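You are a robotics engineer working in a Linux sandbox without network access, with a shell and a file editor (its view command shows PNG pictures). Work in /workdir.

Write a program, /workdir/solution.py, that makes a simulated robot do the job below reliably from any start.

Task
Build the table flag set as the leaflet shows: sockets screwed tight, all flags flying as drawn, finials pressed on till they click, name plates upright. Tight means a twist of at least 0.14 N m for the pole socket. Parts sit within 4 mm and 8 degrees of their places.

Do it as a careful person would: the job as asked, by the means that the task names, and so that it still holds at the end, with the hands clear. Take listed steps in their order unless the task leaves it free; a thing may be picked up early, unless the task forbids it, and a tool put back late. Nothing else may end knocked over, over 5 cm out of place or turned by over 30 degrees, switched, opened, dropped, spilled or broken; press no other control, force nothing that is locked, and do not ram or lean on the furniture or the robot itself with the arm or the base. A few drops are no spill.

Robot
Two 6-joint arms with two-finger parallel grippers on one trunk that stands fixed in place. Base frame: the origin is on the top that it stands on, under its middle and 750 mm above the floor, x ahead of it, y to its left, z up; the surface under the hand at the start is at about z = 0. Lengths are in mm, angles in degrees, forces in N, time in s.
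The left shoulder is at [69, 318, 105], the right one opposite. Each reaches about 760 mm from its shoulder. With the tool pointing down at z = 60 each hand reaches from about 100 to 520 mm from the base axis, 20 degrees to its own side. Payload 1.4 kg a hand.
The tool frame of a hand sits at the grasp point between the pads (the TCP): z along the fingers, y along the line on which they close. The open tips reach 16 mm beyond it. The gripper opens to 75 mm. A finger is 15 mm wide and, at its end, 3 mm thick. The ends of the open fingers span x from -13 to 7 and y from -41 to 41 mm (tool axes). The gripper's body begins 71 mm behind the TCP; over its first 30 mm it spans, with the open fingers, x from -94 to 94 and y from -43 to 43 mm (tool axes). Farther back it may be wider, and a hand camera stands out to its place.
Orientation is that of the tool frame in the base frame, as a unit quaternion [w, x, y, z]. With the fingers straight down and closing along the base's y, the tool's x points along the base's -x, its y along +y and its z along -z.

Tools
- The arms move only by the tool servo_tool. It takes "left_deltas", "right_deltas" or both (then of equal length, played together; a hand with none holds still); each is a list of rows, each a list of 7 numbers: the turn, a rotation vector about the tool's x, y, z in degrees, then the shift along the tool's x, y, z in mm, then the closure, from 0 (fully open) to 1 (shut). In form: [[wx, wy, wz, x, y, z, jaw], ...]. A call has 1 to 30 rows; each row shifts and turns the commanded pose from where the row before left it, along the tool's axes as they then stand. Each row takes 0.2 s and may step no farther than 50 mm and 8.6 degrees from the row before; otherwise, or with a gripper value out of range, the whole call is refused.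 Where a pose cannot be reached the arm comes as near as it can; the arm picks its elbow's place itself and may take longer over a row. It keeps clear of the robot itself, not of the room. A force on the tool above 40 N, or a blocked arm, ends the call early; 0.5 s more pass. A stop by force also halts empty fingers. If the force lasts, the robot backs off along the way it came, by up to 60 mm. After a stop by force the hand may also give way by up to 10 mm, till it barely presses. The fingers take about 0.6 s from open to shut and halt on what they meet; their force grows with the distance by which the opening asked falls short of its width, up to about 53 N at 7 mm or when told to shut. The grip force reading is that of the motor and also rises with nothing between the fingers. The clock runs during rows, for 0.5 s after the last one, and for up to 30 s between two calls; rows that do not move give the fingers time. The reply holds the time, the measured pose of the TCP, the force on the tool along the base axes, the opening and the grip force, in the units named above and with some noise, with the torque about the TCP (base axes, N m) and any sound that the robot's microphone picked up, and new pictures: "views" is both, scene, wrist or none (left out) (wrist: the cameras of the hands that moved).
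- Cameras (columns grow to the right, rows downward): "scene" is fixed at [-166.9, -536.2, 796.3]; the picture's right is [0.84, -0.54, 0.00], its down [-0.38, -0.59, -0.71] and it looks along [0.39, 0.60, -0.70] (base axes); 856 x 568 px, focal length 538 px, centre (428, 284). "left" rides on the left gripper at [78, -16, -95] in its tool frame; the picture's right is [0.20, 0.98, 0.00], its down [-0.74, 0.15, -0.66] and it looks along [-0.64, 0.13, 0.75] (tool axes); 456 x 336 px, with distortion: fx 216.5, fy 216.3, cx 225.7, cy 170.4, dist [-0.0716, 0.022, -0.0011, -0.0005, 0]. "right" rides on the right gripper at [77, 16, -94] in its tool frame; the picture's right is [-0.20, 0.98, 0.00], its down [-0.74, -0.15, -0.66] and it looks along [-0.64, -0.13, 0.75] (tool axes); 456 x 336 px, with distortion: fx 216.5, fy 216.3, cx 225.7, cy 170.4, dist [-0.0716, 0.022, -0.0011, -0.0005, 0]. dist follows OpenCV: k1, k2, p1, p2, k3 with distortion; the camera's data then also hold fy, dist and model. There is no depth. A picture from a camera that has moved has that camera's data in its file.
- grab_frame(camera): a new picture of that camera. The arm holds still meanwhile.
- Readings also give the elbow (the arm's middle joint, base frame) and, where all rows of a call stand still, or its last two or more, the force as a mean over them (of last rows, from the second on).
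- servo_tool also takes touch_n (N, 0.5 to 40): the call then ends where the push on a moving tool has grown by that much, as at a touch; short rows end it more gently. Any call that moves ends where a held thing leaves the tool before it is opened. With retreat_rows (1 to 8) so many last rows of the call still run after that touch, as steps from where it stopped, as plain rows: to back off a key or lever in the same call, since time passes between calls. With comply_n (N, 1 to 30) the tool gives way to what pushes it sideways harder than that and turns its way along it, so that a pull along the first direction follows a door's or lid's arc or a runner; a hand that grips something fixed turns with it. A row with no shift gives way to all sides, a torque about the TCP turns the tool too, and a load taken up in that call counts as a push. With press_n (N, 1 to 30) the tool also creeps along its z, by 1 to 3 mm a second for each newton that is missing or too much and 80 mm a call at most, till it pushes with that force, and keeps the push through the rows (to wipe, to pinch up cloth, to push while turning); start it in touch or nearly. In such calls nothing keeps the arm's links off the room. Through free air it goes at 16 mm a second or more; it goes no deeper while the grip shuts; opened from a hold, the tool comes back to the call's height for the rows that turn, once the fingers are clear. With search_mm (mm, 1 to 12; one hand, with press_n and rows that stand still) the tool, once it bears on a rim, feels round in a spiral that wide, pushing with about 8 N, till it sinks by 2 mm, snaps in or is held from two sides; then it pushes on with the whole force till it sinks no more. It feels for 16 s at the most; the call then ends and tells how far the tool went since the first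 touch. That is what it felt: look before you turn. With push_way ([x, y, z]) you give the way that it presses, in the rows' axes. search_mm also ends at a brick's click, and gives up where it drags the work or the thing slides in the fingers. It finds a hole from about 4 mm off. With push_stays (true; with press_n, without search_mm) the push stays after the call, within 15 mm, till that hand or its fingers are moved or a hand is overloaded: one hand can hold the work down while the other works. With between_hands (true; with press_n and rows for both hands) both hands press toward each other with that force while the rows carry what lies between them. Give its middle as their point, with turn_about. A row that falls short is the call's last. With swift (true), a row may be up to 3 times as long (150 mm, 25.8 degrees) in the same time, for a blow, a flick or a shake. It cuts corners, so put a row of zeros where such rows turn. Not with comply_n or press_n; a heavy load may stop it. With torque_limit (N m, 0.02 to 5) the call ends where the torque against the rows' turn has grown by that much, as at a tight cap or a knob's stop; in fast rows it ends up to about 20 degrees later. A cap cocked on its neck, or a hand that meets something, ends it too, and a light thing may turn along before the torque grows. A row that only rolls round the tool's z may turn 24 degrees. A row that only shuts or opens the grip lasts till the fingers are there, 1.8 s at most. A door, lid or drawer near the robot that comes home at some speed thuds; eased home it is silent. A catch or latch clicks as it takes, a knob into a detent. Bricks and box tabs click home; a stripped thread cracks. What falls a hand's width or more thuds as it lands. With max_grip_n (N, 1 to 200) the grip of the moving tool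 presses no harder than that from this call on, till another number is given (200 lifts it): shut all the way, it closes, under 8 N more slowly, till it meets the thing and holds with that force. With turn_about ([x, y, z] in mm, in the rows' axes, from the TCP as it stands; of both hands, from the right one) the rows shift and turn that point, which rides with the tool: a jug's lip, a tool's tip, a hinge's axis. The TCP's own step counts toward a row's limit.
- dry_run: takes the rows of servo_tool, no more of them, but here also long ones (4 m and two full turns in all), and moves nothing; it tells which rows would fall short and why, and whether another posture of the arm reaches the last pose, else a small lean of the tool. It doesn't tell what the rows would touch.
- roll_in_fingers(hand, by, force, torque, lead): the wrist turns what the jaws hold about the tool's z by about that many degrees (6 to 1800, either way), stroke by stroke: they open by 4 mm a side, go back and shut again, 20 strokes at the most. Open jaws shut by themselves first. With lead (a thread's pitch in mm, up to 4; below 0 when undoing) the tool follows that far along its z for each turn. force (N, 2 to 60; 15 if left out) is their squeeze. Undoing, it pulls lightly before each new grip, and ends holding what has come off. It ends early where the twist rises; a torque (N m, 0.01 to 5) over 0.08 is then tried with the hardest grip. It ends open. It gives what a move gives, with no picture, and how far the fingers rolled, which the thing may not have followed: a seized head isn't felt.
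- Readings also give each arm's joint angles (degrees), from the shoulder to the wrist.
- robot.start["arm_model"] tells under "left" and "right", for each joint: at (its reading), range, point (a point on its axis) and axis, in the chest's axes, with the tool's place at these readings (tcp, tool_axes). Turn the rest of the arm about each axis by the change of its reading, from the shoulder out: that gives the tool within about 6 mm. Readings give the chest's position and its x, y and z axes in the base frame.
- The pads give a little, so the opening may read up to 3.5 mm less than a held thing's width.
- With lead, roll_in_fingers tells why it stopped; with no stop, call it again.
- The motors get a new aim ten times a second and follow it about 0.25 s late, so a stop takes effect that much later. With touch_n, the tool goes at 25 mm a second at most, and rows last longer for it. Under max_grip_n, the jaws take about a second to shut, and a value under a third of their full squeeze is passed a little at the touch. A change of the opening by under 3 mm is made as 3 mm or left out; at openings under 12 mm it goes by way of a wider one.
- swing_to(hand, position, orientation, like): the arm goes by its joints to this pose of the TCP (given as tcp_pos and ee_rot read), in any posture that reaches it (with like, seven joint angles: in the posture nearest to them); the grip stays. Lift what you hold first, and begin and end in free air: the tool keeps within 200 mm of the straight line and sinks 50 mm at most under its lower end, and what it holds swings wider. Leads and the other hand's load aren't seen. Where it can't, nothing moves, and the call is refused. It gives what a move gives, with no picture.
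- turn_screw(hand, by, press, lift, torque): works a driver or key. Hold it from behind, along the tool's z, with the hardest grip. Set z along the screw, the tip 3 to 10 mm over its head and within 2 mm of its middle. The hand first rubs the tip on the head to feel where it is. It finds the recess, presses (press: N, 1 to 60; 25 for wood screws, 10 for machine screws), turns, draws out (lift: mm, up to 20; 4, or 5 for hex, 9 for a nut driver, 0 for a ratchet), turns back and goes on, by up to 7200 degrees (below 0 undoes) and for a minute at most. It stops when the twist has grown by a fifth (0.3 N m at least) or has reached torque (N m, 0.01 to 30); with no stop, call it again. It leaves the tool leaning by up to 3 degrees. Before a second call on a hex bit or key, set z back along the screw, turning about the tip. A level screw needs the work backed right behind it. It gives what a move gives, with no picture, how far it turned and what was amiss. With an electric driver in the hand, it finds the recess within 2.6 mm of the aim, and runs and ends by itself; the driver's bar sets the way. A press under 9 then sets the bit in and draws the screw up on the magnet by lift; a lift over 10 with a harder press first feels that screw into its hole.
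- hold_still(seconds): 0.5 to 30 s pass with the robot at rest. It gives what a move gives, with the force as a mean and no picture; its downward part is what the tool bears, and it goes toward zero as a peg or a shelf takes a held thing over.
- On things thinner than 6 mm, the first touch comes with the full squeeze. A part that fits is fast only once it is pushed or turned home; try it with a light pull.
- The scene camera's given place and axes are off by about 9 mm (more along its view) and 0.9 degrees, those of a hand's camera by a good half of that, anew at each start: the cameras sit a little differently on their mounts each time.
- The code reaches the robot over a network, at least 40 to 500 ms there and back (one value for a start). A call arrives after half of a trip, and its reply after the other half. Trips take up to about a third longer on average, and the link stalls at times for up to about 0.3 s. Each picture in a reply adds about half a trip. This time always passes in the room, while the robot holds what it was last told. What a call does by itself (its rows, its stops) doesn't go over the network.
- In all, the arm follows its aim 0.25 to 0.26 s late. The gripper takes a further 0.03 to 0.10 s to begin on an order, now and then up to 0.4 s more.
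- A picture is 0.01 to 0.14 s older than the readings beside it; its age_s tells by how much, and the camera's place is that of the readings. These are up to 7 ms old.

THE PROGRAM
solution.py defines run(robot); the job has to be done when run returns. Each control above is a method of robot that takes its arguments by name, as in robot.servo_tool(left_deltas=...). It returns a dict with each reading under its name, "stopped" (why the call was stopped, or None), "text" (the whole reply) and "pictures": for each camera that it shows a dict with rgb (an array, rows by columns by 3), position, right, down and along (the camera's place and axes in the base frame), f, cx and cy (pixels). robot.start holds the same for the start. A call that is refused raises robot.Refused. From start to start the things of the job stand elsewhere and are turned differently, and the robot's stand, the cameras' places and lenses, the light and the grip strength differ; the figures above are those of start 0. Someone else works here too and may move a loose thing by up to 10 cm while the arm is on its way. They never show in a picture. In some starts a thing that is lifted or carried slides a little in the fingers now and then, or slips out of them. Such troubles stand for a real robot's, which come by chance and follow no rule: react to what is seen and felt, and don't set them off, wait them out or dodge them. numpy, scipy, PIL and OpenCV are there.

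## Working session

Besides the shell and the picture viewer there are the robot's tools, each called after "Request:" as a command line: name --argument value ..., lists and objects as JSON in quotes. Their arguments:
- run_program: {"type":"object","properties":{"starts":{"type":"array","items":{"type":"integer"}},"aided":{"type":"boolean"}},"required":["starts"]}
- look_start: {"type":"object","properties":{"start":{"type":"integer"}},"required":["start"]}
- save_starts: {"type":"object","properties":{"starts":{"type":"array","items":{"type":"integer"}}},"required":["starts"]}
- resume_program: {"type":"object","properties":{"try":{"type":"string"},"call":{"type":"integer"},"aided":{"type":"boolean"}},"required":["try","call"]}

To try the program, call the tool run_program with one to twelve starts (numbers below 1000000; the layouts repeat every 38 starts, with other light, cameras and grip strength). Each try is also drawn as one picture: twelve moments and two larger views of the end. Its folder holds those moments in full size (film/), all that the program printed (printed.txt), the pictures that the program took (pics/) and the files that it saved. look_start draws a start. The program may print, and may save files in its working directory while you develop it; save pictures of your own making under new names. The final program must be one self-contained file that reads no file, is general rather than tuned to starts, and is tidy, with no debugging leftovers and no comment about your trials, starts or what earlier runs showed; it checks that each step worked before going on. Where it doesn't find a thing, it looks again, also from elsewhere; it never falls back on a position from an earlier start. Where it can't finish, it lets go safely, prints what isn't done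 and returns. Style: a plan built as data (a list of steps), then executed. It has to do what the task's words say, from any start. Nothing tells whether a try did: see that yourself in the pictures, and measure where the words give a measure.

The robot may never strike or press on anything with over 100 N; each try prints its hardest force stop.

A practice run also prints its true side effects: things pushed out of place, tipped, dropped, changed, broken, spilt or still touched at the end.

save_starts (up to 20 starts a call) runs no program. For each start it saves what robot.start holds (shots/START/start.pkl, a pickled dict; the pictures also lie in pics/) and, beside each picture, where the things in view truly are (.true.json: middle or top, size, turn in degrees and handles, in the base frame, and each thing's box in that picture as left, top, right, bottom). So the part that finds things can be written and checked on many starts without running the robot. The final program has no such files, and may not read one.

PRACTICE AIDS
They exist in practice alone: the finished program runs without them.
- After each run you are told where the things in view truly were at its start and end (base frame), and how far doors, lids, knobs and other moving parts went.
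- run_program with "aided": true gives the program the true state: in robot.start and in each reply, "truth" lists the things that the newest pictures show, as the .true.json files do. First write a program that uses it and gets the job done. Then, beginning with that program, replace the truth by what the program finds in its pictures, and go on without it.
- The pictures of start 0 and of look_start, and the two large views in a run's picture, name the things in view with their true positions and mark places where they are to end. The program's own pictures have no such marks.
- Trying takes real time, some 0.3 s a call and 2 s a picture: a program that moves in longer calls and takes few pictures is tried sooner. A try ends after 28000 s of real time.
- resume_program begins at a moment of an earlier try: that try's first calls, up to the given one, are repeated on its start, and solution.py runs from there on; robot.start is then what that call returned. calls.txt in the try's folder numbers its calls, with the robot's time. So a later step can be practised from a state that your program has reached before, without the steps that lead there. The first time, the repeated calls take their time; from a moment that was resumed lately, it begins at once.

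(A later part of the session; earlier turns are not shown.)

View /workdir/v/a.png

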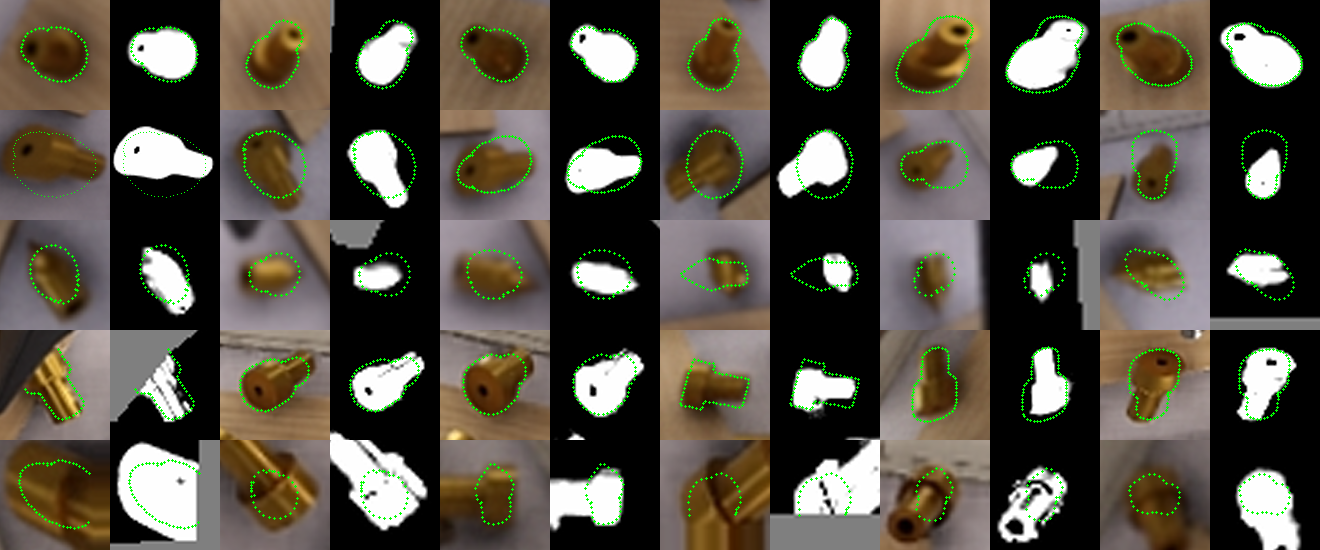

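```bash
cd /workdir; python - <<'E'
s=open('/workdir/src/h_search.py').read()
old=s[s.index("    total, weights = 0, 1e-9\n    for view in views:\n        to_camera"):s.index("def match_colours")]
new='''    total, weights = 0, 1e-9
    for view in views:
        to_camera, votes, voters, whole = inverse(view.camera) @ poses, 0, 0, 1e-9
        for colour, skin in kind.skin.items():
            local = carry(to_camera, skin[:, :3])
            facing = np.maximum(-(skin[:, 3:] @ np.swapaxes(to_camera[:, :3, :3], 1, 2) * local).sum(-1), 0) / length(local)
            pixels = np.where(local[..., 2:] > 25, to_pixels(local), -9)
            votes = votes + (facing * sample(view.map(colour), pixels)).sum(1)
            voters, whole = voters + (facing * sample(view.map(), pixels)).sum(1), whole + facing.sum(1)
        weight = (200 / length(view.camera[:3, 3] - poses[:, :3, 3].mean(0))) ** 1.5
        total = total + weight * np.maximum(votes, -0.4 * voters) / kind.area
        weights = weights + weight * (0.3 + 0.7 * voters / whole)
    return total / weights


'''
s=s.replace(old,new).replace("how well (-1 to 1) the views show the kind's colours where its surface would be.","how well the views show the kind's colours where its surface would be; about 1 at best.")
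open('/workdir/src/h_search.py','w').write(s)
s=open('/workdir/src/h_parts.py').read()
s=s.replace("""np.hstack([points, normals])[bare]])
""","""np.hstack([points, normals])[bare]])
        self.area = sum(length(skin[:, 3:]).sum() for skin in self.skin.values()) / 4
""")
s=s.replace("lathe([(0, 14), (14, 14)], \"brass\"), lathe([(14, 9), (38, 9)]","lathe([(0, 13.5), (14, 13.5)], \"brass\"), lathe([(14, 8), (38, 8)]")
s=s.replace("[(9, 6), (12, 8.2), (15, 8.5), (18, 7.3), (28, 0.3)]","[(9, 6), (12, 7.4), (15, 7.5), (18, 6), (28, 0.3)]")
open('/workdir/src/h_parts.py','w').write(s)
E
cat > t10.py <<'E'
from lg import *
from shapefit import draw
from mont import mont
rng=np.random.default_rng(0); ims=[]; items={'socket':[],'finial':[]}
for run in RUNS:
    V,T,P,B=calibrated(run)
    sps=colour_spots(V,'brass',14,16,(60,-150),(560,700))
    for k in (SOCKET,FINIAL):
        for t in T:
            if k.name not in t['name']: continue
            sp=sps[length(sps-t['centre']).argmin()]
            if length(sp-t['centre'])>26: continue
            vs=best_views(V,sp,5); ds=[round(length(v.camera[:3,3]-sp)) for v in vs]
            if ds[1]>240: continue
            vs=[v for v,d in zip(vs,ds) if d<330]
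            fits=[(fit_outline(k.solids,p,vs,(3,3,3,15,15,15),reaches=(5,3,2)),sc) for sc,p in match_colours(k,sp,vs,rng)]
            f,sc=max(fits,key=lambda a:a[0].support)
            print(run,k.name,ds,'%.2f'%sc,np.array([a[0].support for a in fits]),lean(f.pose).round(),t['tilt'],carry(f.pose,[k.middle])[0]-t['centre'])
            if abs(lean(f.pose)-t['tilt'])<9: items[k.name].append(dict(views=vs,T=f.pose,run=run,t=t)); ims.append(draw(vs[0],[(k.solids,f.pose)],130,'auto',pad=6))
for k in items:
    for it in items[k]:
        for v in it['views']: v.maps={}
pickle.dump(items,open('v/items.pkl','wb'))
cv2.imwrite('v/a.png',mont([i for i in ims if i is not None][:40],10))
E
python t10.py
```

```text
010_start1 socket [197, 203, 207, 217, 241] 0.81 [0.86 0.86 0.52 0.43] 101.0 101 [13.08 -8.03 -4.49]
010_start1 socket [199, 229, 270, 381, 393] 0.71 [0.95 0.96 0.51 0.44] 86.0 84 [10.49 -9.94 -5.74]
010_start1 socket [204, 237, 251, 263, 428] 0.73 [0.83 0.9  0.64 0.46] 92.0 90 [11.9  -9.74 -6.09]
010_start1 finial [171, 193, 210, 219, 239] 0.86 [0.87 0.86 0.66 0.6 ] 88.0 86 [10.85 -8.   -3.99]
010_start3 socket [172, 188, 268, 299, 340] 0.71 [0.9  0.91 0.27 0.35] 102.0 101 [-9.8   3.95  3.91]
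010_start3 socket [187, 196, 254, 260, 295] 0.81 [0.93 0.42 0.4  0.45] 102.0 101 [-6.81  7.86  1.1 ]
010_start3 socket [214, 215, 254, 291, 300] 0.77 [0.79 0.8  0.48 0.43] 101.0 101 [-7.88 12.88 -2.63]
010_start3 finial [182, 193, 200, 223, 223] 0.83 [0.78 0.79 0.45 0.41] 84.0 86 [-9.57  8.51  2.53]
011_start7 socket [164, 175, 198, 207, 276] 0.78 [0.76 0.36 0.62 0.31] 119.0 121 [5.97 9.04 0.91]
011_start7 socket [173, 181, 186, 214, 281] 0.80 [0.7  0.7  0.29 0.3 ] 2.0 0 [ 4.95 13.62 -0.57]
011_start7 finial [222, 234, 243, 266, 324] 0.53 [0.77 0.8  0.81 0.63] 107.0 106 [-0.24  8.32  0.67]
011_start7 finial [171, 194, 222, 225, 273] 0.73 [0.85 0.84 0.61 0.61] 87.0 86 [3.97 8.9  0.78]
011_start12 socket [219, 239, 244, 358, 418] 0.83 [0.93 0.92 0.87 0.47] 121.0 121 [-6.67  5.71 -2.83]
011_start12 socket [180, 190, 269, 345, 350] 0.69 [0.52 0.79 0.79 0.45] 101.0 101 [-6.64  4.79 -2.2 ]
011_start18 socket [179, 187, 200, 345, 366] 0.66 [0.88 0.86 0.22 0.24] 100.0 101 [-9.65  0.1   0.15]
011_start18 socket [167, 213, 226, 259, 327] 0.57 [0.82 0.83 0.39 0.36] 90.0 90 [-11.21  -4.13  -4.19]
011_start18 socket [173, 176, 188, 192, 220] 0.57 [0.68 0.67 0.26 0.29] 89.0 90 [-9.72 -1.95 -2.95]
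011_start18 finial [187, 191, 212, 217, 222] 0.57 [0.63 0.67 0.52 0.51] 84.0 86 [-8.54 -1.63 -1.04]
011_start18 finial [173, 204, 212, 234, 276] 0.74 [0.79 0.7  0.6  0.47] 80.0 84 [-10.07  -1.41  -3.68]
011_start18 finial [163, 219, 222, 229, 290] 0.63 [0.47 0.45 0.61 0.46] 108.0 86 [-11.53   0.47  -2.79]
011_start25 finial [181, 185, 280, 295, 307] 0.92 [0.88 0.88 0.58 0.56] 85.0 86 [-4.75 -1.01 -1.64]
011_start34 socket [184, 188, 199, 285, 321] 0.73 [0.92 0.92 0.36 0.35] 100.0 101 [-15.14   3.87   2.66]
011_start34 socket [166, 189, 218, 236, 278] 0.75 [0.8  0.81 0.3  0.31] 91.0 90 [-14.66   6.13  -0.9 ]
011_start34 finial [183, 203, 220, 334, 342] 0.80 [0.88 0.86 0.51 0.57] 84.0 86 [-12.27   7.56  -2.13]
011_start34 finial [192, 212, 213, 295, 344] 0.70 [0.73 0.73 0.45 0.47] 84.0 86 [-16.49   5.11   1.55]
011_start34 finial [179, 188, 201, 245, 258] 0.90 [0.76 0.78 0.43 0.43] 88.0 86 [-14.75   7.46   0.44]
011_start36 socket [192, 215, 309, 346, 352] 0.89 [0.88 0.87 0.54 0.55] 100.0 101 [ 5.57 -8.1   1.89]
011_start36 finial [194, 204, 212, 232, 252] 0.82 [0.68 0.72 0.49 0.52] 86.0 86 [ 7.82 -4.26  1.36]
011_start36 finial [194, 199, 202, 216, 343] 0.85 [0.78 0.53 0.43 0.47] 82.0 86 [ 5.74 -3.37  2.07]
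011_start36 finial [181, 193, 258, 263, 374] 0.54 [0.65 0.84 0.59 0.56] 104.0 106 [ 7.51 -2.75  1.85]
```

View /workdir/v/a.png

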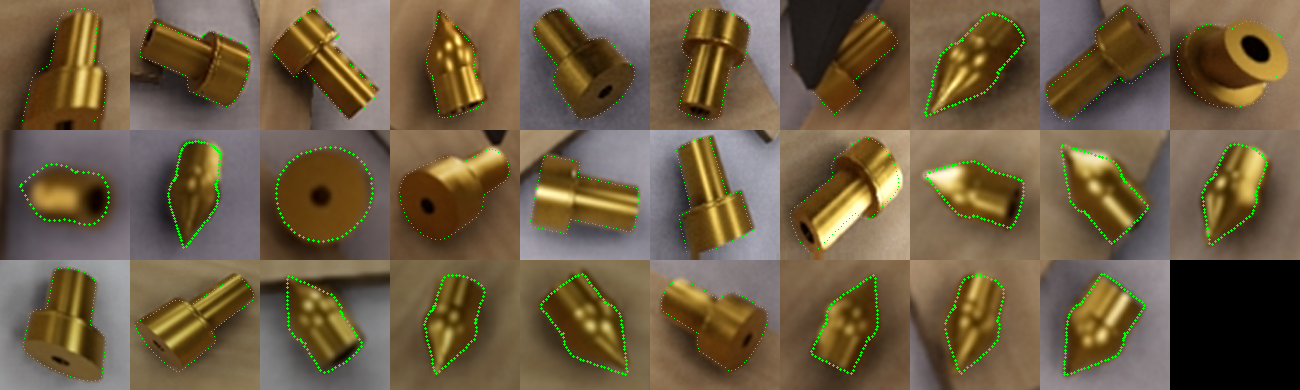

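```bash
cd /workdir; cat > t11.py <<'E'
from lg import *
from shapefit import *
items=pickle.load(open('v/items.pkl','rb'))
def go(make,p0,its,slack=(3,3,3,15,15,15),n=7,sig=2):
    p=p0=np.array(p0,float)
    for it in its: it.update(prior=it['T'],slack=slack,sway=.6)
    for i in range(n): p,sd,e=shape_step(make,p,np.ones(len(p))*sig,p0,its,reach=3 if i<3 else 2,blur=1.2 if i<3 else .7)
    print(p,sd,round(e,2)); return p
if __name__=='__main__':
  go(lambda p:[lathe([(0,p[0]),(p[1],p[0])],'brass'),lathe([(p[1],p[2]),(p[3],p[2])],'brass')],[13.5,14,8,38],items['socket'])
  go(lambda p:[lathe([(0,p[0]),(11,p[0])],'brass'),lathe([(9,p[1]),(12,p[2]),(15,p[3]),(18,p[4]),(p[5],.3)],'brass')],[6.5,6,7.4,7.5,6,28],items['finial'])
E
python t11.py
cat > t12.py <<'E'
from lg import *
from shapefit import draw
from mont import mont
rng=np.random.default_rng(0); ims=[]; its=[]
for run in RUNS:
    V,T,P,B=calibrated(run)
    sp=colour_spots(V,'mahogany',20,90,(100,-400),(520,400))[0]; vs=best_views(V,sp,8)
    sc,p=match_colours(BASE,sp,vs,rng,(0,))[0]
    f=fit_outline(BASE.solids,p,vs,(5,5,5,2,2,2),reaches=(9,6,4,3,2))
    t=[t for t in T if 'base' in t['name']][0]
    print(run,round(sc,2),round(f.support,2),f.pose[:3,3]-t['centre'],f.pose[:3,2]*57.3,wrap(heading(f.pose)-t['yaw']).round(1))
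    its.append(dict(views=vs,T=f.pose,run=run,t=t))
    if len(ims)<4: ims.append(draw(vs[0],[(BASE.solids,f.pose)],1.4))
    for v in vs: v.maps={}
pickle.dump(its,open('v/base.pkl','wb'))
cv2.imwrite('v/a.png',mont(ims,2))
E
python t12.py
```

```text
[13.46 13.95  8.65 38.05] [0.03 0.08 0.03 0.07] 0.52
[ 7.15  7.21  7.73  7.59  6.27 27.41] [0.03 0.07 0.06 0.06 0.06 0.11] 0.57
010_start1 0.72 0.68 [ 12.22  -6.01 -21.76] [ 1.46  0.31 57.28] -0.8
010_start3 0.84 0.75 [ -4.32   6.55 -17.48] [ 0.83 -1.44 57.28] 2.1
011_start7 0.42 0.16 [124.83  -6.38 -20.93] [ 0.67  1.15 57.28] 174.4
011_start12 0.88 0.73 [  0.94   5.31 -20.19] [ 0.87 -0.11 57.29] 0.2
011_start18 0.66 0.69 [-16.56  -3.49 -19.81] [ 1.09 -0.38 57.29] -0.9
011_start25 0.87 0.72 [ -7.8   -1.24 -19.2 ] [ 1.04 -0.62 57.29] -0.3
011_start34 0.56 0.65 [  1.51   9.81 -21.94] [ 1.18 -0.64 57.28] 0.7
011_start36 0.88 0.71 [  8.04  -4.83 -17.64] [ 0.43  0.1  57.3 ] -0.8
```

View /workdir/v/a.png

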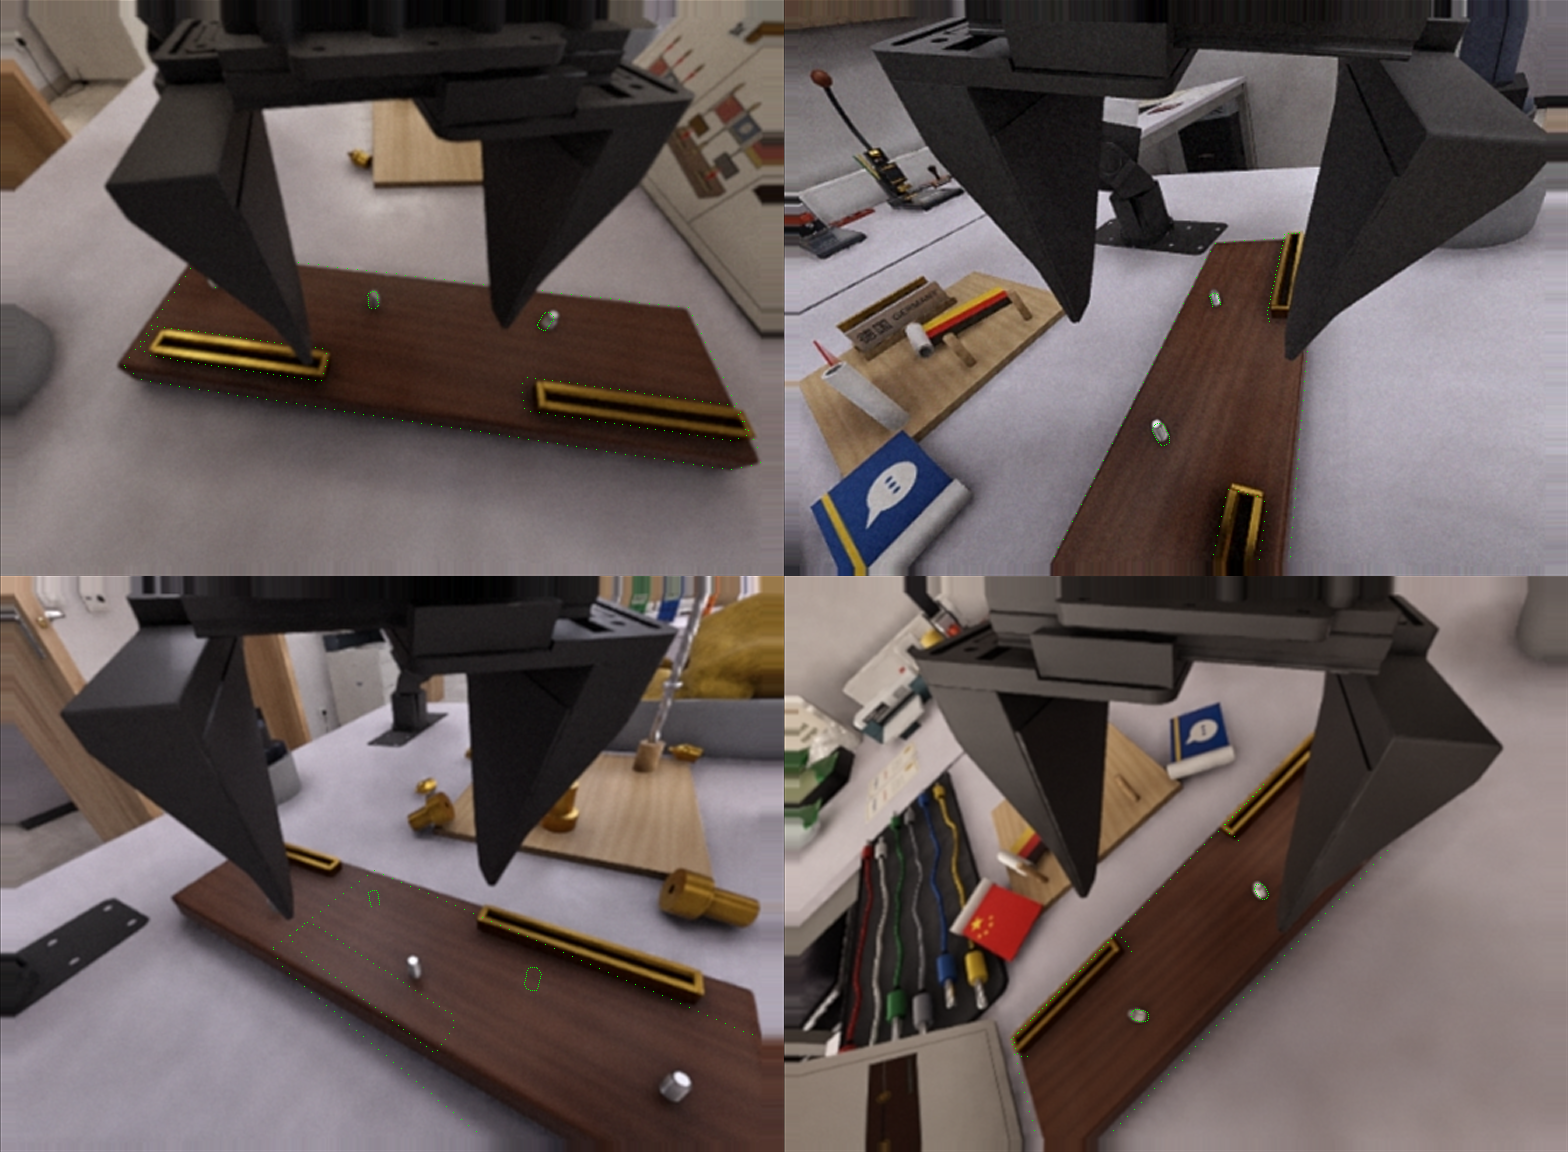

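```bash
cd /workdir; cat > t13.py <<'E'
from lg import *
from mont import mont
rng=np.random.default_rng(0)
I=pickle.load(open('v/items.pkl','rb')); BS=pickle.load(open('v/base.pkl','rb'))
for run in RUNS:
    V,T,P,B=calibrated(run); A=[];Bq=[]
    for k in (SOCKET,FINIAL):
        for it in I[k.name]:
            if it['run']==run: A.append(carry(it['T'],[k.middle])[0]); Bq.append(it['t']['centre'])
    it=[b for b in BS if b['run']==run][0]
    if run!='011_start7':
        Tt=shift(*it['t']['centre'][:2])@turn(Z,it['t']['yaw'])
        for x in (-160,160): A.append(carry(it['T'],[(x,0,0)])[0]); Bq.append(carry(Tt,[(x,0,0)])[0])
    s=''
    for sp in colour_spots(V,'wood',8,180,(100,-700),(520,700))[:2]:
        vs=best_views(V,sp,8); sc,p=match_colours(BOARD,sp,vs,rng,(0,))[0]
        f=fit_outline(BOARD.solids,p,vs,(5,5,5,2,2,2),reaches=(9,6,4,3,2)); s+=f' board {f.support:.2f} {f.pose[:3,3]} {f.pose[:2,2]*57.3}'
    print(run,s)
    for t in T:
        if 'plate' in t['name'] and 'china' in t['name']:
            vs=best_views(V,np.array(t['centre']),6); r=match_colours(PLATES[0],np.array(t['centre']),vs,rng,(8,))[0]
            f=fit_outline(PLATES[0].solids,r[1],vs,(5,5,5,2,2,2),reaches=(6,4,3,2))
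            if f.support>.5: A.append(carry(f.pose,[PLATES[0].middle])[0]); Bq.append(t['centre'])
    A,Bq=np.array(A),np.array(Bq,float); a,b=A-A.mean(0),Bq-Bq.mean(0); R=Rotation.align_vectors(a,b)[0]; sc=(a*R.apply(b)).sum()/(b*b).sum()
    print('    n',len(A),'rot',R.as_rotvec(degrees=True),'scale %.4f'%sc,'origin',A.mean(0)-R.apply(Bq.mean(0)),'res',np.sqrt(((a-R.apply(b))**2).mean(0)),np.sqrt(((a-sc*R.apply(b))**2).mean(0)))
E
python t13.py
```

```text
010_start1  board 0.83 [361.61 288.63  -5.89] [0.99 0.09] board 0.11 [ 292.47 -316.47   -1.52] [0.69 0.52]
    n 7 rot [ 0.13  0.93 -0.98] scale 0.9975 origin [ 8.53 -1.62  0.81] res [2.31 0.37 1.02] [2.19 0.52 1.03]
010_start3  board 0.81 [288.48 205.    -0.46] [ 1.07 -0.31] board 0.64 [ 305.92 -385.22   -3.02] [ 0.67 -0.1 ]
    n 7 rot [0.54 0.95 1.78] scale 0.9996 origin [-4.72  0.2   4.1 ] res [1.57 1.16 0.95] [1.57 1.16 0.95]
011_start7  board 0.76 [350.36 109.02  -2.64] [ 1.   -0.19] board 0.69 [ 364.03 -477.34   -2.02] [ 0.9  -0.01]
    n 5 rot [0.13 0.51 2.34] scale 0.9980 origin [ 6.25 -0.09  2.53] res [0.34 0.78 0.28] [0.32 0.58 0.29]
011_start12  board 0.79 [341.09 299.56  -3.28] [ 0.85 -0.1 ] board 0.73 [ 343.47 -283.58   -3.79] [1.27 0.07]
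    n 5 rot [0.16 0.64 0.65] scale 0.9951 origin [-2.23  1.56  1.12] res [2.19 1.32 0.7 ] [2.06 0.81 0.75]
011_start18  board 0.74 [339.49 293.58  -3.37] [1.17 0.  ] board 0.27 [ 326.4  -273.16    3.28] [ 2.95 -3.58]
    n 8 rot [ 0.09  1.12 -1.03] scale 1.0012 origin [-14.81   3.74   3.76] res [1.09 0.93 0.5 ] [1.08 0.91 0.49]
011_start25  board 0.78 [292.5  394.8   -3.79] [0.95 0.2 ] board 0.20 [ 272.47 -183.47   -4.02] [ 3.47 -1.65]
    n 4 rot [0.06 0.88 0.2 ] scale 0.9988 origin [-5.59 -1.73  1.63] res [1.81 1.04 0.21] [1.86 0.9  0.22]
011_start34  board 0.88 [333.99 351.91  -2.5 ] [ 1.28 -0.37] board 0.15 [ 290.77 -223.7    -4.82] [-3.43  1.99]
    n 8 rot [0.64 0.84 1.47] scale 0.9937 origin [-5.04 -0.53  1.12] res [4.4  2.09 1.31] [4.42 1.27 1.35]
011_start36  board 0.80 [304.97 290.71  -0.2 ] [0.73 0.21] board 0.06 [ 220.5  -191.28   -1.96] [ 1.15 -0.92]
    n 7 rot [ 0.09  0.13 -0.97] scale 1.0004 origin [ 3.38 -0.31  1.45] res [2.77 0.65 1.11] [2.77 0.64 1.11]
```

```bash
cd /workdir; python - <<'E'
s=open('/workdir/src/e_calibration.py').read()
old=s[s.index("    USUAL = "):s.index("    def __init__(self, side, mount")]
new='''    USUAL = np.array([0] * 6 + [0, 0.04, 0.1, 0.2, 0.85, 0.05] + [0.14, 0.02, 0.02, 0.05, 0.06, 0.05] + [0, 0, -2, 0, -0.9, 0] + [0, 0, -1.1, 0, 0, 0])
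    SPREAD = np.array([1, 1, 1, 3, 2, 2] + [0.01, 0.04, 0.08, 0.15, 0.4, 0.3] + [0.04] * 6
                      + [2, 3, 2, 0.4, 0.4, 0.01] + [0.5, 0.1, 0.5, 0.25, 0.25, 0.25])

'''
s=s.replace(old,new); open('/workdir/src/e_calibration.py','w').write(s)
E
rm v/B_*.pkl; cat > t14.py <<'E'
from lg import *
from shapefit import *
from t11 import go
from mont import mont
rng=np.random.default_rng(0); its=[]; bo=[]; vals=[]
for run in RUNS:
    V,T,P,B=calibrated(run); vals+=[b.values for b in B]
    sp=colour_spots(V,'mahogany',20,200,(100,-400),(520,400),.15)[0]; vs=best_views(V,sp,10)
    sc,p=match_colours(BASE,sp,vs,rng,(0,))[0]
    f=fit_outline(BASE.solids,p,vs,(5,5,5,2,2,2),reaches=(9,6,4,3,2)); its.append(dict(views=vs,T=f.pose,run=run))
    s=f'{run} {sc:.2f} {f.support:.2f} {f.pose[2,3]:.1f} {f.pose[:2,2]*57.3}'
    for sp in colour_spots(V,'wood',8,180,(100,-700),(520,700))[:2]:
        vs=best_views(V,sp,8); fs=[fit_outline(BOARD.solids,p@turn(Z,a),vs,(5,5,5,2,2,2),reaches=(14,9,6,4,3,2)) for sc,p in match_colours(BOARD,sp,vs,rng,(0,))[:1] for a in (0,90)]
        f=max(fs,key=lambda f:f.support)
        s+=f' board {f.support:.2f} {f.pose[:3,3]} {f.pose[:2,2]*57.3} {heading(f.pose):.0f}'
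        if f.support>.55: bo.append(dict(views=vs,T=f.pose,run=run,left=sp[1]>0))
    print(s)
    for v in V: v.maps={}
print(np.mean(vals,0)[6:],np.std(vals,0)[6:],sep='\n')
mk=lambda p:([box((-p[0],p[0]),(-p[1],p[1]),(0,p[2]),'mahogany')]+[lathe([(p[2],p[7]),(p[8],p[7])],'steel',(x,p[6])) for x in p[3:6]]
   +[box((x-p[12],x+p[12]),(p[11]-p[13],p[11]+p[13]),(p[2],p[14]),'brass') for x in p[9:11]])
p=go(mk,[165,45,20,-138,-35,70,17,3,30,-104,104,-30,50,7,30],its,(5,5,5,2,2,2),9,3)
for left in (True,False): go(lambda p:[box((-p[0],p[0]),(-p[1],p[1]),(0,p[2]),'wood')],[100,110,8],[b for b in bo if b['left']==left],(5,5,5,2,2,2))
ims=[]
for it in its[:4]:
    for c in ((70,17,25),(104,-30,25)):
        c=carry(it['T'],[c])[0]; v=best_views(it['views'],c,1)[0]; u=v.pixels([c])[0]; h=(18 if len(ims)%2==0 else 55)*FOCAL/length(v.camera[:3,3]-c)
        ims.append(cv2.resize(draw(v,[(mk(p),it['T'])],130/h,(*(u-h),*(u+h))),(260,260)))
cv2.imwrite('v/a.png',mont(ims,4))
E
sed -i 's/def colour_spots(views, colour, height, width, low, high):/def colour_spots(views, colour, height, width, low, high, least=0.3):/; s/& (share > 0.3)/\& (share > least)/' src/h_search.py; python t14.py
```

```text
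010_start1 0.66 0.66 -2.4 [0.42 1.08] board 0.83 [360.98 289.11  -2.76] [0.03 0.04] -1 board 0.12 [ 293.72 -311.05   -2.97] [-0.89  0.3 ] -65
010_start3 0.82 0.60 -1.3 [-0.19  0.49] board 0.81 [288.55 204.4    1.55] [ 0.13 -0.33] -178 board 0.11 [ 284.86 -384.79   -6.22] [ 0.87 -2.83] 119
011_start7 0.84 0.67 0.3 [-0.26  0.14] board 0.75 [350.77 107.79   0.83] [ 0.06 -0.35] -178 board 0.67 [ 361.79 -478.75    1.77] [-0.1   0.03] 167
011_start12 0.88 0.74 -0.9 [-0.06 -0.05] board 0.79 [340.91 299.41  -0.2 ] [-0.03 -0.15] -179 board 0.74 [ 343.   -283.9    -1.07] [0.41 0.05] -3
011_start18 0.65 0.52 -2.2 [0.3  0.05] board 0.74 [339.   294.22  -1.03] [ 0.23 -0.  ] -1 board 0.53 [ 330.39 -276.05    0.91] [1.   0.11] -1
011_start25 0.90 0.72 -1.3 [ 0.16 -0.55] board 0.81 [293.36 394.48  -2.  ] [0.5  0.24] 0 board 0.80 [ 275.52 -182.89   -1.35] [0.71 0.06] 8
011_start34 0.55 0.70 -1.5 [ 0.13 -0.79] board 0.29 [330.63 353.81   2.15] [ 0.29 -1.64] 5 board 0.14 [ 295.79 -220.91   -4.56] [-1.69  2.23] -117
011_start36 0.77 0.73 0.9 [-0.68 -0.2 ] board 0.78 [303.87 291.27   2.13] [-0.24  0.24] -1 board 0.11 [ 225.34 -171.48    7.71] [-0.56  0.5 ] 134
[ 0.    0.04  0.1   0.17  0.75  0.11  0.14  0.02  0.02  0.05  0.06  0.05 -0.22 -0.05 -1.99 -0.03 -0.95  0.   -0.13  0.01 -1.33  0.05 -0.1  -0.02]
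[0.   0.02 0.06 0.07 0.31 0.09 0.02 0.05 0.01 0.03 0.04 0.03 0.82 2.23 0.55 0.17 0.24 0.   0.24 0.03 0.42 0.21 0.24 0.16]
[ 164.36   44.32   17.29 -136.15  -32.39   72.86   17.63    2.66   26.67  -99.98  107.21  -29.87   48.66    6.68   26.62] [0.11 0.04 0.15 0.12 0.11 0.11 0.05 0.03 0.16 0.14 0.13 0.04 0.08 0.03 0.13] 0.53
[ 99.32 109.64   8.3 ] [0.1  0.1  0.37] 0.51
[ 99.22 109.64   7.06] [0.16 0.15 0.55] 0.51
```

View /workdir/v/a.png

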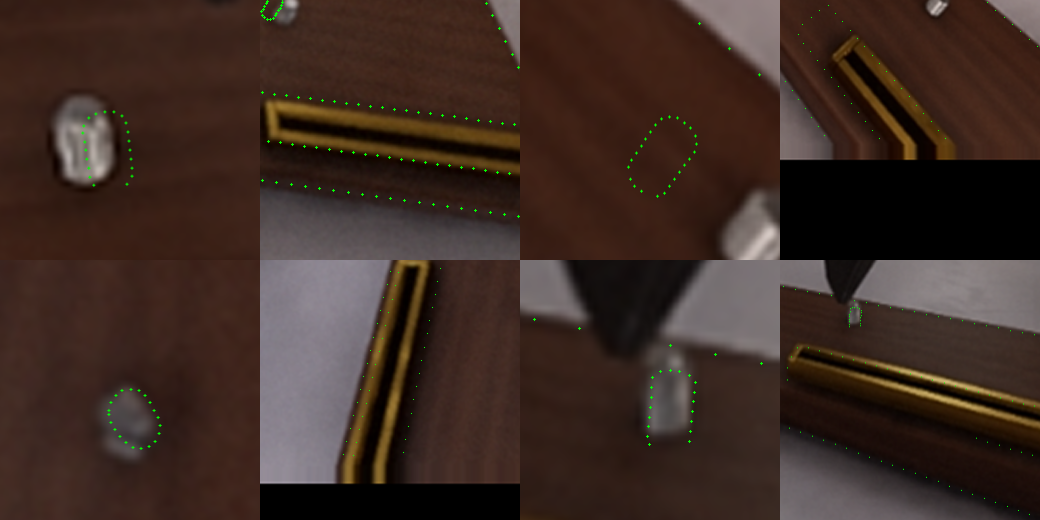

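```bash
cd /workdir; sed -i 's/points, normals = solid.skin(70)/points, normals = solid.skin(int(np.clip(solid.radius ** 2 \/ 25, 70, 900)))/' src/h_parts.py; sed -i 's/BASE_TOP, STUD_TOP, BOARD_TOP = 20.0, 30.0, 8.0/BASE_TOP, STUD_TOP, BOARD_TOP = 18.0, 33.0, 8.0/; s/(BASE_TOP, 30), "brass"/(BASE_TOP, 27), "brass"/' src/h_parts.py
cat > t14.py <<'E'
from lg import *
from shapefit import *
from t11 import go
from mont import mont
rng=np.random.default_rng(0); its=[]; ims=[]
for run in RUNS:
    V,T,P,B=calibrated(run)
    sp=colour_spots(V,'mahogany',20,200,(100,-400),(520,400),.15)[0]; vs=best_views(V,sp,14)
    sc,p=match_colours(BASE,sp,vs[::2],rng,(0,))[0]
    fs=[fit_outline(BASE.solids[:1],p@shift(x),vs,(5,5,5,2,2,2),reaches=(9,6,4,3,2)) for x in (-12,0,12)]; f=max(fs,key=lambda f:f.support); its.append(dict(views=vs,T=f.pose,run=run))
    print(f'{run} {sc:.2f}',[(round(g.support,2),round((inverse(p)@g.pose)[0,3],1)) for g in fs],f'{f.pose[2,3]:.1f} {f.pose[:2,2]*57.3}')
    for v in V: v.maps={}
p=go(lambda p:[box((-p[0],p[0]),(-p[1],p[1]),(0,p[2]),'mahogany')],[165,45,18],its,(5,5,5,2,2,2),6,3)
pickle.dump(its,open('v/base.pkl','wb'))
def ortho(pts):
    acc=0;n=1e-9
    for it in its:
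        w_=carry(it['T'],pts.reshape(-1,3)).reshape(pts.shape)
        for v in it['views']:
            px=v.pixels(w_); w=sample(v.map(),px)*(200/length(w_-v.camera[:3,3]))**4; acc=acc+sample(v.rgb,px)*v.gains*w[...,None]; n=n+w; v.maps={}
    return np.ascontiguousarray(np.clip(1.5*acc/n[...,None],0,255).astype(np.uint8)[...,::-1])
gx,gy=np.meshgrid(np.arange(-175,175,.25),np.arange(50,-50,-.25))
a=ortho(np.dstack([gx,gy,gx*0+26]))
gx,gz=np.meshgrid(np.arange(-175,175,.25),np.arange(40,10,-.25)); b=ortho(np.dstack([gx,gx*0+17.5,gz]))
im=np.vstack([a,b])
for x in range(-170,171,10): im[::(4 if x%50==0 else 16),int((x+175)*4)]=(0,255,0)
for y in range(0,520,40): im[y,::16]=(0,255,0)
cv2.imwrite('v/a.png',im)
E
python t14.py
```

```text
010_start1 0.64 [(0.78, np.float64(-8.1)), (0.78, np.float64(-8.1)), (0.61, np.float64(9.7))] -0.9 [0.19 0.69]
010_start3 0.72 [(0.89, np.float64(-4.1)), (0.89, np.float64(-4.0)), (0.89, np.float64(-4.0))] 1.7 [ 0.32 -0.86]
011_start7 0.66 [(0.81, np.float64(-4.2)), (0.81, np.float64(-4.1)), (0.7, np.float64(4.0))] 2.1 [ 0.09 -1.05]
011_start12 0.71 [(0.82, np.float64(-3.5)), (0.82, np.float64(-3.5)), (0.74, np.float64(1.3))] 1.0 [-0.06 -0.04]
011_start18 0.58 [(0.84, np.float64(-3.5)), (0.85, np.float64(-3.5)), (0.84, np.float64(-3.5))] 0.5 [ 0.24 -0.69]
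011_start25 0.83 [(0.86, np.float64(-3.9)), (0.86, np.float64(-3.9)), (0.86, np.float64(-3.9))] 0.2 [ 0.65 -0.37]
011_start34 0.44 [(0.83, np.float64(4.4)), (0.83, np.float64(4.5)), (0.83, np.float64(4.5))] 0.7 [ 0.12 -0.87]
011_start36 0.71 [(0.85, np.float64(-3.9)), (0.85, np.float64(-3.8)), (0.85, np.float64(-3.8))] 2.9 [-0.37  0.84]
[164.2   44.31  17.14] [0.09 0.04 0.15] 0.44
```

View /workdir/v/a.png

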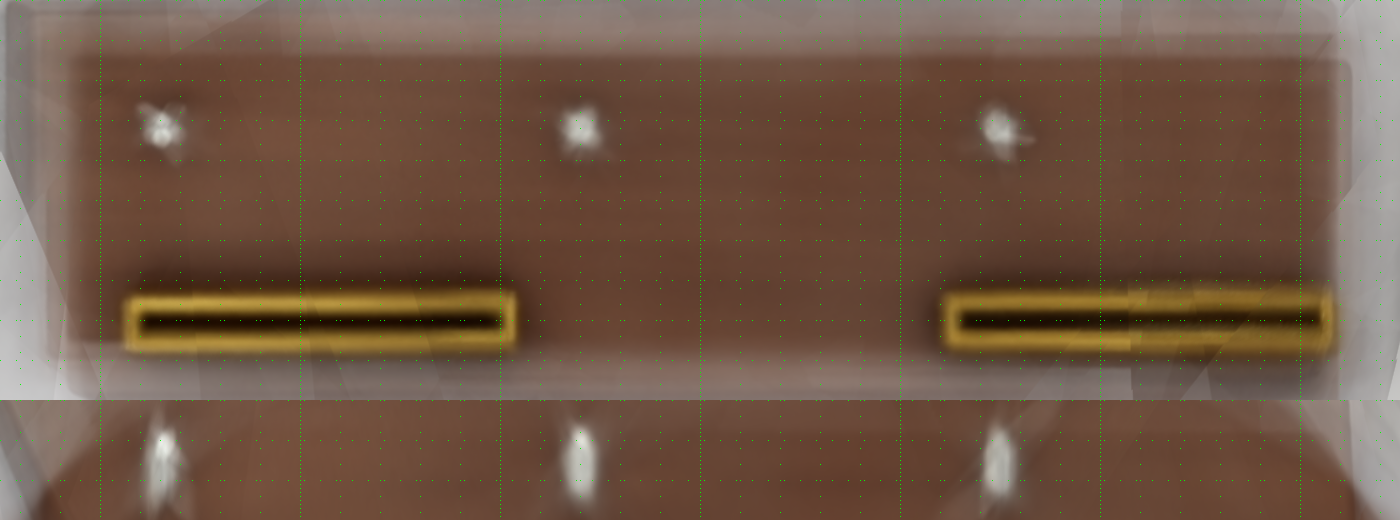

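```bash
cd /workdir; python - <<'E'
s=open('/workdir/src/h_parts.py').read()
s=s.replace("((-138, 17), (-35, 17), (70, 17))","((-135, 18), (-30, 18), (75, 18))").replace("((-104, -30), (104, -30))","((-95, -30), (110, -30))")
s=s.replace("box((-165, 165), (-45, 45), (0, BASE_TOP)","box((-164.4, 164.4), (-44.4, 44.4), (0.5, BASE_TOP)").replace("(x - 50, x + 50), (y - 7, y + 7), (BASE_TOP, 27)","(x - 48.8, x + 48.8), (y - 6.8, y + 6.8), (BASE_TOP, 27.5)")
s=s.replace("lathe([(0, 13.5), (14, 13.5)], \"brass\"), lathe([(14, 8), (38, 8)]","lathe([(0, 13.5), (14, 13.5)], \"brass\"), lathe([(14, 8.65), (38, 8.65)]")
s=s.replace("[(0, 6.5), (11, 6.5)]","[(0, 7.15), (11, 7.15)]").replace("[(9, 6), (12, 7.4), (15, 7.5), (18, 6), (28, 0.3)]","[(9, 7.2), (12, 7.75), (15, 7.6), (18, 6.2), (27.5, 0.3)]")
s=s.replace("box((-100, 100), (-110, 110)","box((-99.4, 99.4), (-109.6, 109.6)")
open('/workdir/src/h_parts.py','w').write(s)
E
cat > t14.py <<'E'
from lg import *
from shapefit import *
from t11 import go
from mont import mont
rng=np.random.default_rng(0); ims=[]; its=[]
bs=pickle.load(open('v/base.pkl','rb'))
mk=lambda p:([box((-164.4,164.4),(-44.4,44.4),(p[0],p[2]),'mahogany')]+[lathe([(p[2],p[7]),(p[8],p[7])],'steel',(x,p[6])) for x in p[3:6]]
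   +[box((x-p[12],x+p[12]),(p[11]-p[13],p[11]+p[13]),(p[2],p[14]),'brass') for x in p[9:11]])
for it in bs: it['T']=it['T']@shift(z=-.5)
p=go(mk,[.5,0,18,-135,-30,75,18,3,33,-95,110,-30,48.8,6.8,27.5],bs,(5,5,5,2,2,2),6,1.5); del bs
for run in RUNS:
    V,T,P,B=calibrated(run)
    for k,key,col in zip(FLAGS,('chinese','office','german t'),('red','blue','red')):
        t=[t for t in T if key in t['name']]
        if not t: continue
        t=t[0]; best=[]
        for h in (10,35):
          for sp in colour_spots(V,col,h,40,(0,-700),(560,100),.15)[:3]:
            vs=best_views(V,sp,6); r=match_colours(k,sp,vs,rng); best+=[(a,b,vs) for a,b in r[:2]]
        best.sort(key=lambda a:-a[0]); fs=[(fit_outline(k.solids,b,vs,(5,5,5,8,8,8),reaches=(8,5,3,2)),a,vs) for a,b,vs in best[:4]]
        f,a,vs=max(fs,key=lambda f:f[0].support+f[1])
        print(run,key,[(round(float(g[1]),2),round(g[0].support,2)) for g in fs],carry(f.pose,[k.middle])[0]-t['centre'],lean(f.pose).round(),t['tilt'])
        ims.append(draw(vs[0],[(k.solids,f.pose)],190,'auto',pad=6)); its.append(dict(views=vs,T=f.pose,run=run,key=key,t=t,support=f.support))
    for v in V: v.maps={}
pickle.dump(its,open('v/flags.pkl','wb'))
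cv2.imwrite('v/a.png',mont([i for i in ims if i is not None],8))
E
time python t14.py
```

```text
[   2.16    0.     19.23 -135.25  -30.17   75.05   17.95    2.58   30.68  -95.28  109.66  -29.87   48.18    6.64   29.07] [0.51 1.5  0.5  0.08 0.08 0.08 0.04 0.02 0.51 0.08 0.09 0.03 0.05 0.03 0.51] 0.5
010_start1 chinese [(0.52, 0.37), (0.52, 0.5), (0.51, 0.43), (0.51, 0.5)] [ 3.97 -8.26 -1.91] 89.0 90
010_start1 office [(0.65, 0.49), (0.63, 0.63), (0.63, 0.49), (0.62, 0.63)] [ 3.7  -5.47 -3.29] 92.0 91
010_start1 german t [(-0.03, 0.23), (-0.05, 0.17), (-0.08, 0.22), (-0.11, 0.07)] [ 78.79 -46.31  -1.37] 109.0 1
010_start3 chinese [(0.7, 0.91), (0.67, 0.88), (0.53, 0.49), (0.51, 0.47)] [ 6.62 10.47 -0.2 ] 1.0 1
010_start3 office [(0.57, 0.74), (0.56, 0.73), (0.56, 0.73), (0.53, 0.7)] [ 3.31 10.75 -0.65] 90.0 90
010_start3 german t [(0.76, 0.86), (0.73, 0.84), (0.73, 0.84), (0.71, 0.86)] [ 6.97  8.57 -0.38] 90.0 90
011_start7 chinese [(0.61, 0.75), (0.61, 0.75), (0.59, 0.75), (0.58, 0.75)] [26.98 16.29  4.44] 91.0 91
011_start7 office [(0.7, 0.48), (0.69, 0.5), (0.68, 0.51), (0.61, 0.32)] [24.78  2.85  2.66] 93.0 90
011_start7 german t [(0.38, 0.8), (0.35, 0.63), (0.17, 0.42), (0.1, 0.31)] [23.27 12.14  1.62] 1.0 1
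011_start12 chinese [(0.68, 0.61), (0.68, 0.61), (0.63, 0.91), (0.61, 0.91)] [-1.4   6.12  0.3 ] 89.0 90
011_start12 office [(0.35, 0.58), (0.34, 0.64), (0.28, 0.24), (0.21, 0.43)] [-3.06  3.85 -0.71] 98.0 98
011_start12 german t [(1.09, 0.95), (0.91, 0.88), (0.78, 0.63), (0.67, 0.59)] [-1.12  5.02 -0.01] 90.0 90
011_start18 chinese [(1.16, 0.98), (1.12, 0.98), (0.98, 0.91), (0.98, 0.91)] [-18.28  -3.01  -0.26] 93.0 88
011_start18 office [(0.53, 0.59), (0.53, 0.59), (0.52, 0.43), (0.5, 0.59)] [-18.73   0.28  -0.29] 88.0 90
011_start18 german t [(0.16, 0.42), (0.15, 0.67), (0.12, 0.38), (0.05, 0.54)] [-17.06  -0.91  -0.5 ] 1.0 1
011_start25 chinese [(0.43, 0.5), (0.42, 0.5), (0.33, 0.73), (0.33, 0.73)] [-3.69  0.45 -0.55] 1.0 2
011_start25 office [(0.12, 0.36), (0.05, 0.26), (-0.0, 0.17), (-0.01, 0.11)] [ 59.13 -31.98   0.17] 91.0 1
011_start25 german t [(0.95, 0.86), (0.82, 0.83), (0.7, 0.68), (0.68, 0.7)] [-3.42  0.5  -0.14] 90.0 90
011_start34 chinese [(0.35, 0.75), (0.35, 0.75), (0.34, 0.75), (0.19, 0.48)] [-1.87  8.31 -1.05] 2.0 2
011_start34 office [(0.16, 0.15), (0.14, 0.46), (0.14, 0.43), (0.13, 0.45)] [ 2.54 23.1  -0.29] 8.0 7
011_start34 german t [(0.36, 0.83), (0.26, 0.8), (0.14, 0.61), (0.1, 0.61)] [-3.04  6.64 -1.06] 1.0 1
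011_start36 chinese [(1.11, 0.82), (1.1, 0.82), (1.06, 0.83), (1.03, 0.82)] [-3.89 -4.97  3.09] 90.0 89
011_start36 office [(0.6, 0.47), (0.59, 0.48), (0.59, 0.48), (0.59, 0.49)] [-4.66 -4.35  2.28] 89.0 90
011_start36 german t [(1.01, 0.85), (1.0, 0.86), (1.0, 0.86), (1.0, 0.86)] [-4.19 -3.74  1.8 ] 91.0 90
real	1m14.923s
user	1m17.527s
sys	0m0.787s
```

View /workdir/v/a.png

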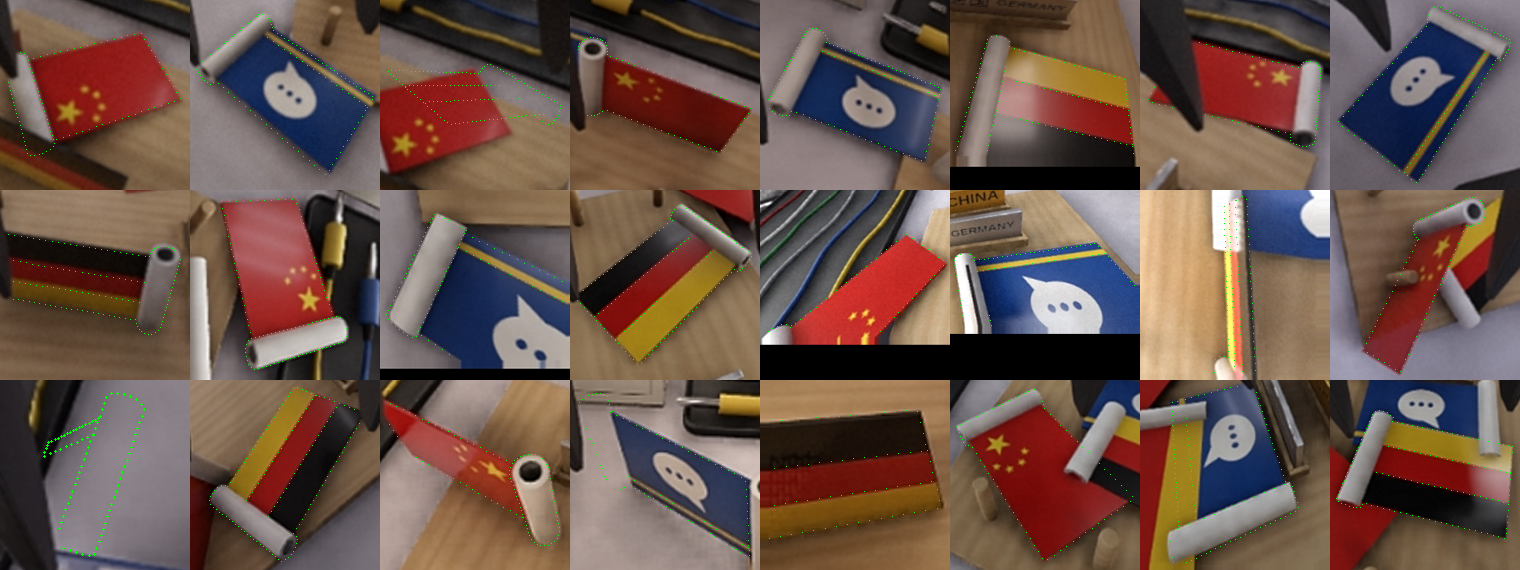

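```bash
cd /workdir; cat > t15.py <<'E'
from lg import *
from mont import mont
its=pickle.load(open('v/flags.pkl','rb'))
def ortho(its,pts,gain=1.2,pw=4):
    acc=0;n=1e-9
    for it in its:
        w_=carry(it['T'],pts.reshape(-1,3)).reshape(pts.shape)
        for v in it['views']:
            px=v.pixels(w_); w=sample(v.map(),px)*(200/length(w_-v.camera[:3,3]))**pw; acc=acc+sample(v.rgb,px)*v.gains*w[...,None]; n=n+w; v.maps={}
    return np.ascontiguousarray(np.clip(gain*acc/n[...,None],0,255).astype(np.uint8)[...,::-1])
def gridded(im,step):
    im[::step,::8]=(0,255,0); im[::8,::step]=(0,255,0); return im
if __name__=='__main__':
  gx,gz=np.meshgrid(np.arange(-10,100,.25),np.arange(70,-10,-.25)); ims=[]
  for run,key in (('011_start12','chinese'),('010_start3','office'),('011_start12','german t')):
    ims.append(gridded(ortho([i for i in its if i['run']==run and i['key']==key],np.dstack([gx,gx*0,gz])),40))
  top=np.hstack(ims); del its
  rng=np.random.default_rng(0); bo={0:[],1:[]}
  for run in RUNS:
    V,T,P,B=calibrated(run)
    for sp in colour_spots(V,'wood',8,180,(100,-700),(520,700))[:2]:
        vs=best_views(V,sp,10); p=match_colours(BOARD,sp,vs,rng,(0,))[0][1]; h=heading(p); p=p@turn(Z,wrap(h*4)/4-h)
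        f=fit_outline(BOARD.solids,p,vs,(5,5,5,2,2,2),reaches=(14,9,6,4,3,2))
        if f.support>.65: bo[int(sp[1]>0)].append(dict(views=vs,T=f.pose,run=run))
    for v in V: v.maps={}
  pickle.dump(bo,open('v/boards.pkl','wb')); print([len(b) for b in bo.values()])
  gx,gy=np.meshgrid(np.arange(-110,110,1/3),np.arange(10,-110,-1/3)); gy2=gy+100
  a=gridded(ortho(bo[0],np.dstack([gx,gy,gx*0+16])),30); b=gridded(ortho(bo[0],np.dstack([gx,gy2,gx*0+25]))[:200],30); c=gridded(ortho(bo[1],np.dstack([gx,gy2,gx*0+27]))[:200],30)
  gx,gz=np.meshgrid(np.arange(-110,110,1/3),np.arange(53.3,0,-1/3)); d=gridded(ortho(bo[1],np.dstack([gx,gx*0+70,gz]))[:160],30)
  cv2.imwrite('v/a.png',np.vstack([top,np.hstack([np.vstack([b,a]),np.vstack([c,d,np.zeros_like(c)])])]))
E
time python t15.py
```

```text
[6, 8]
real	0m25.248s
user	0m27.513s
sys	0m0.935s
```

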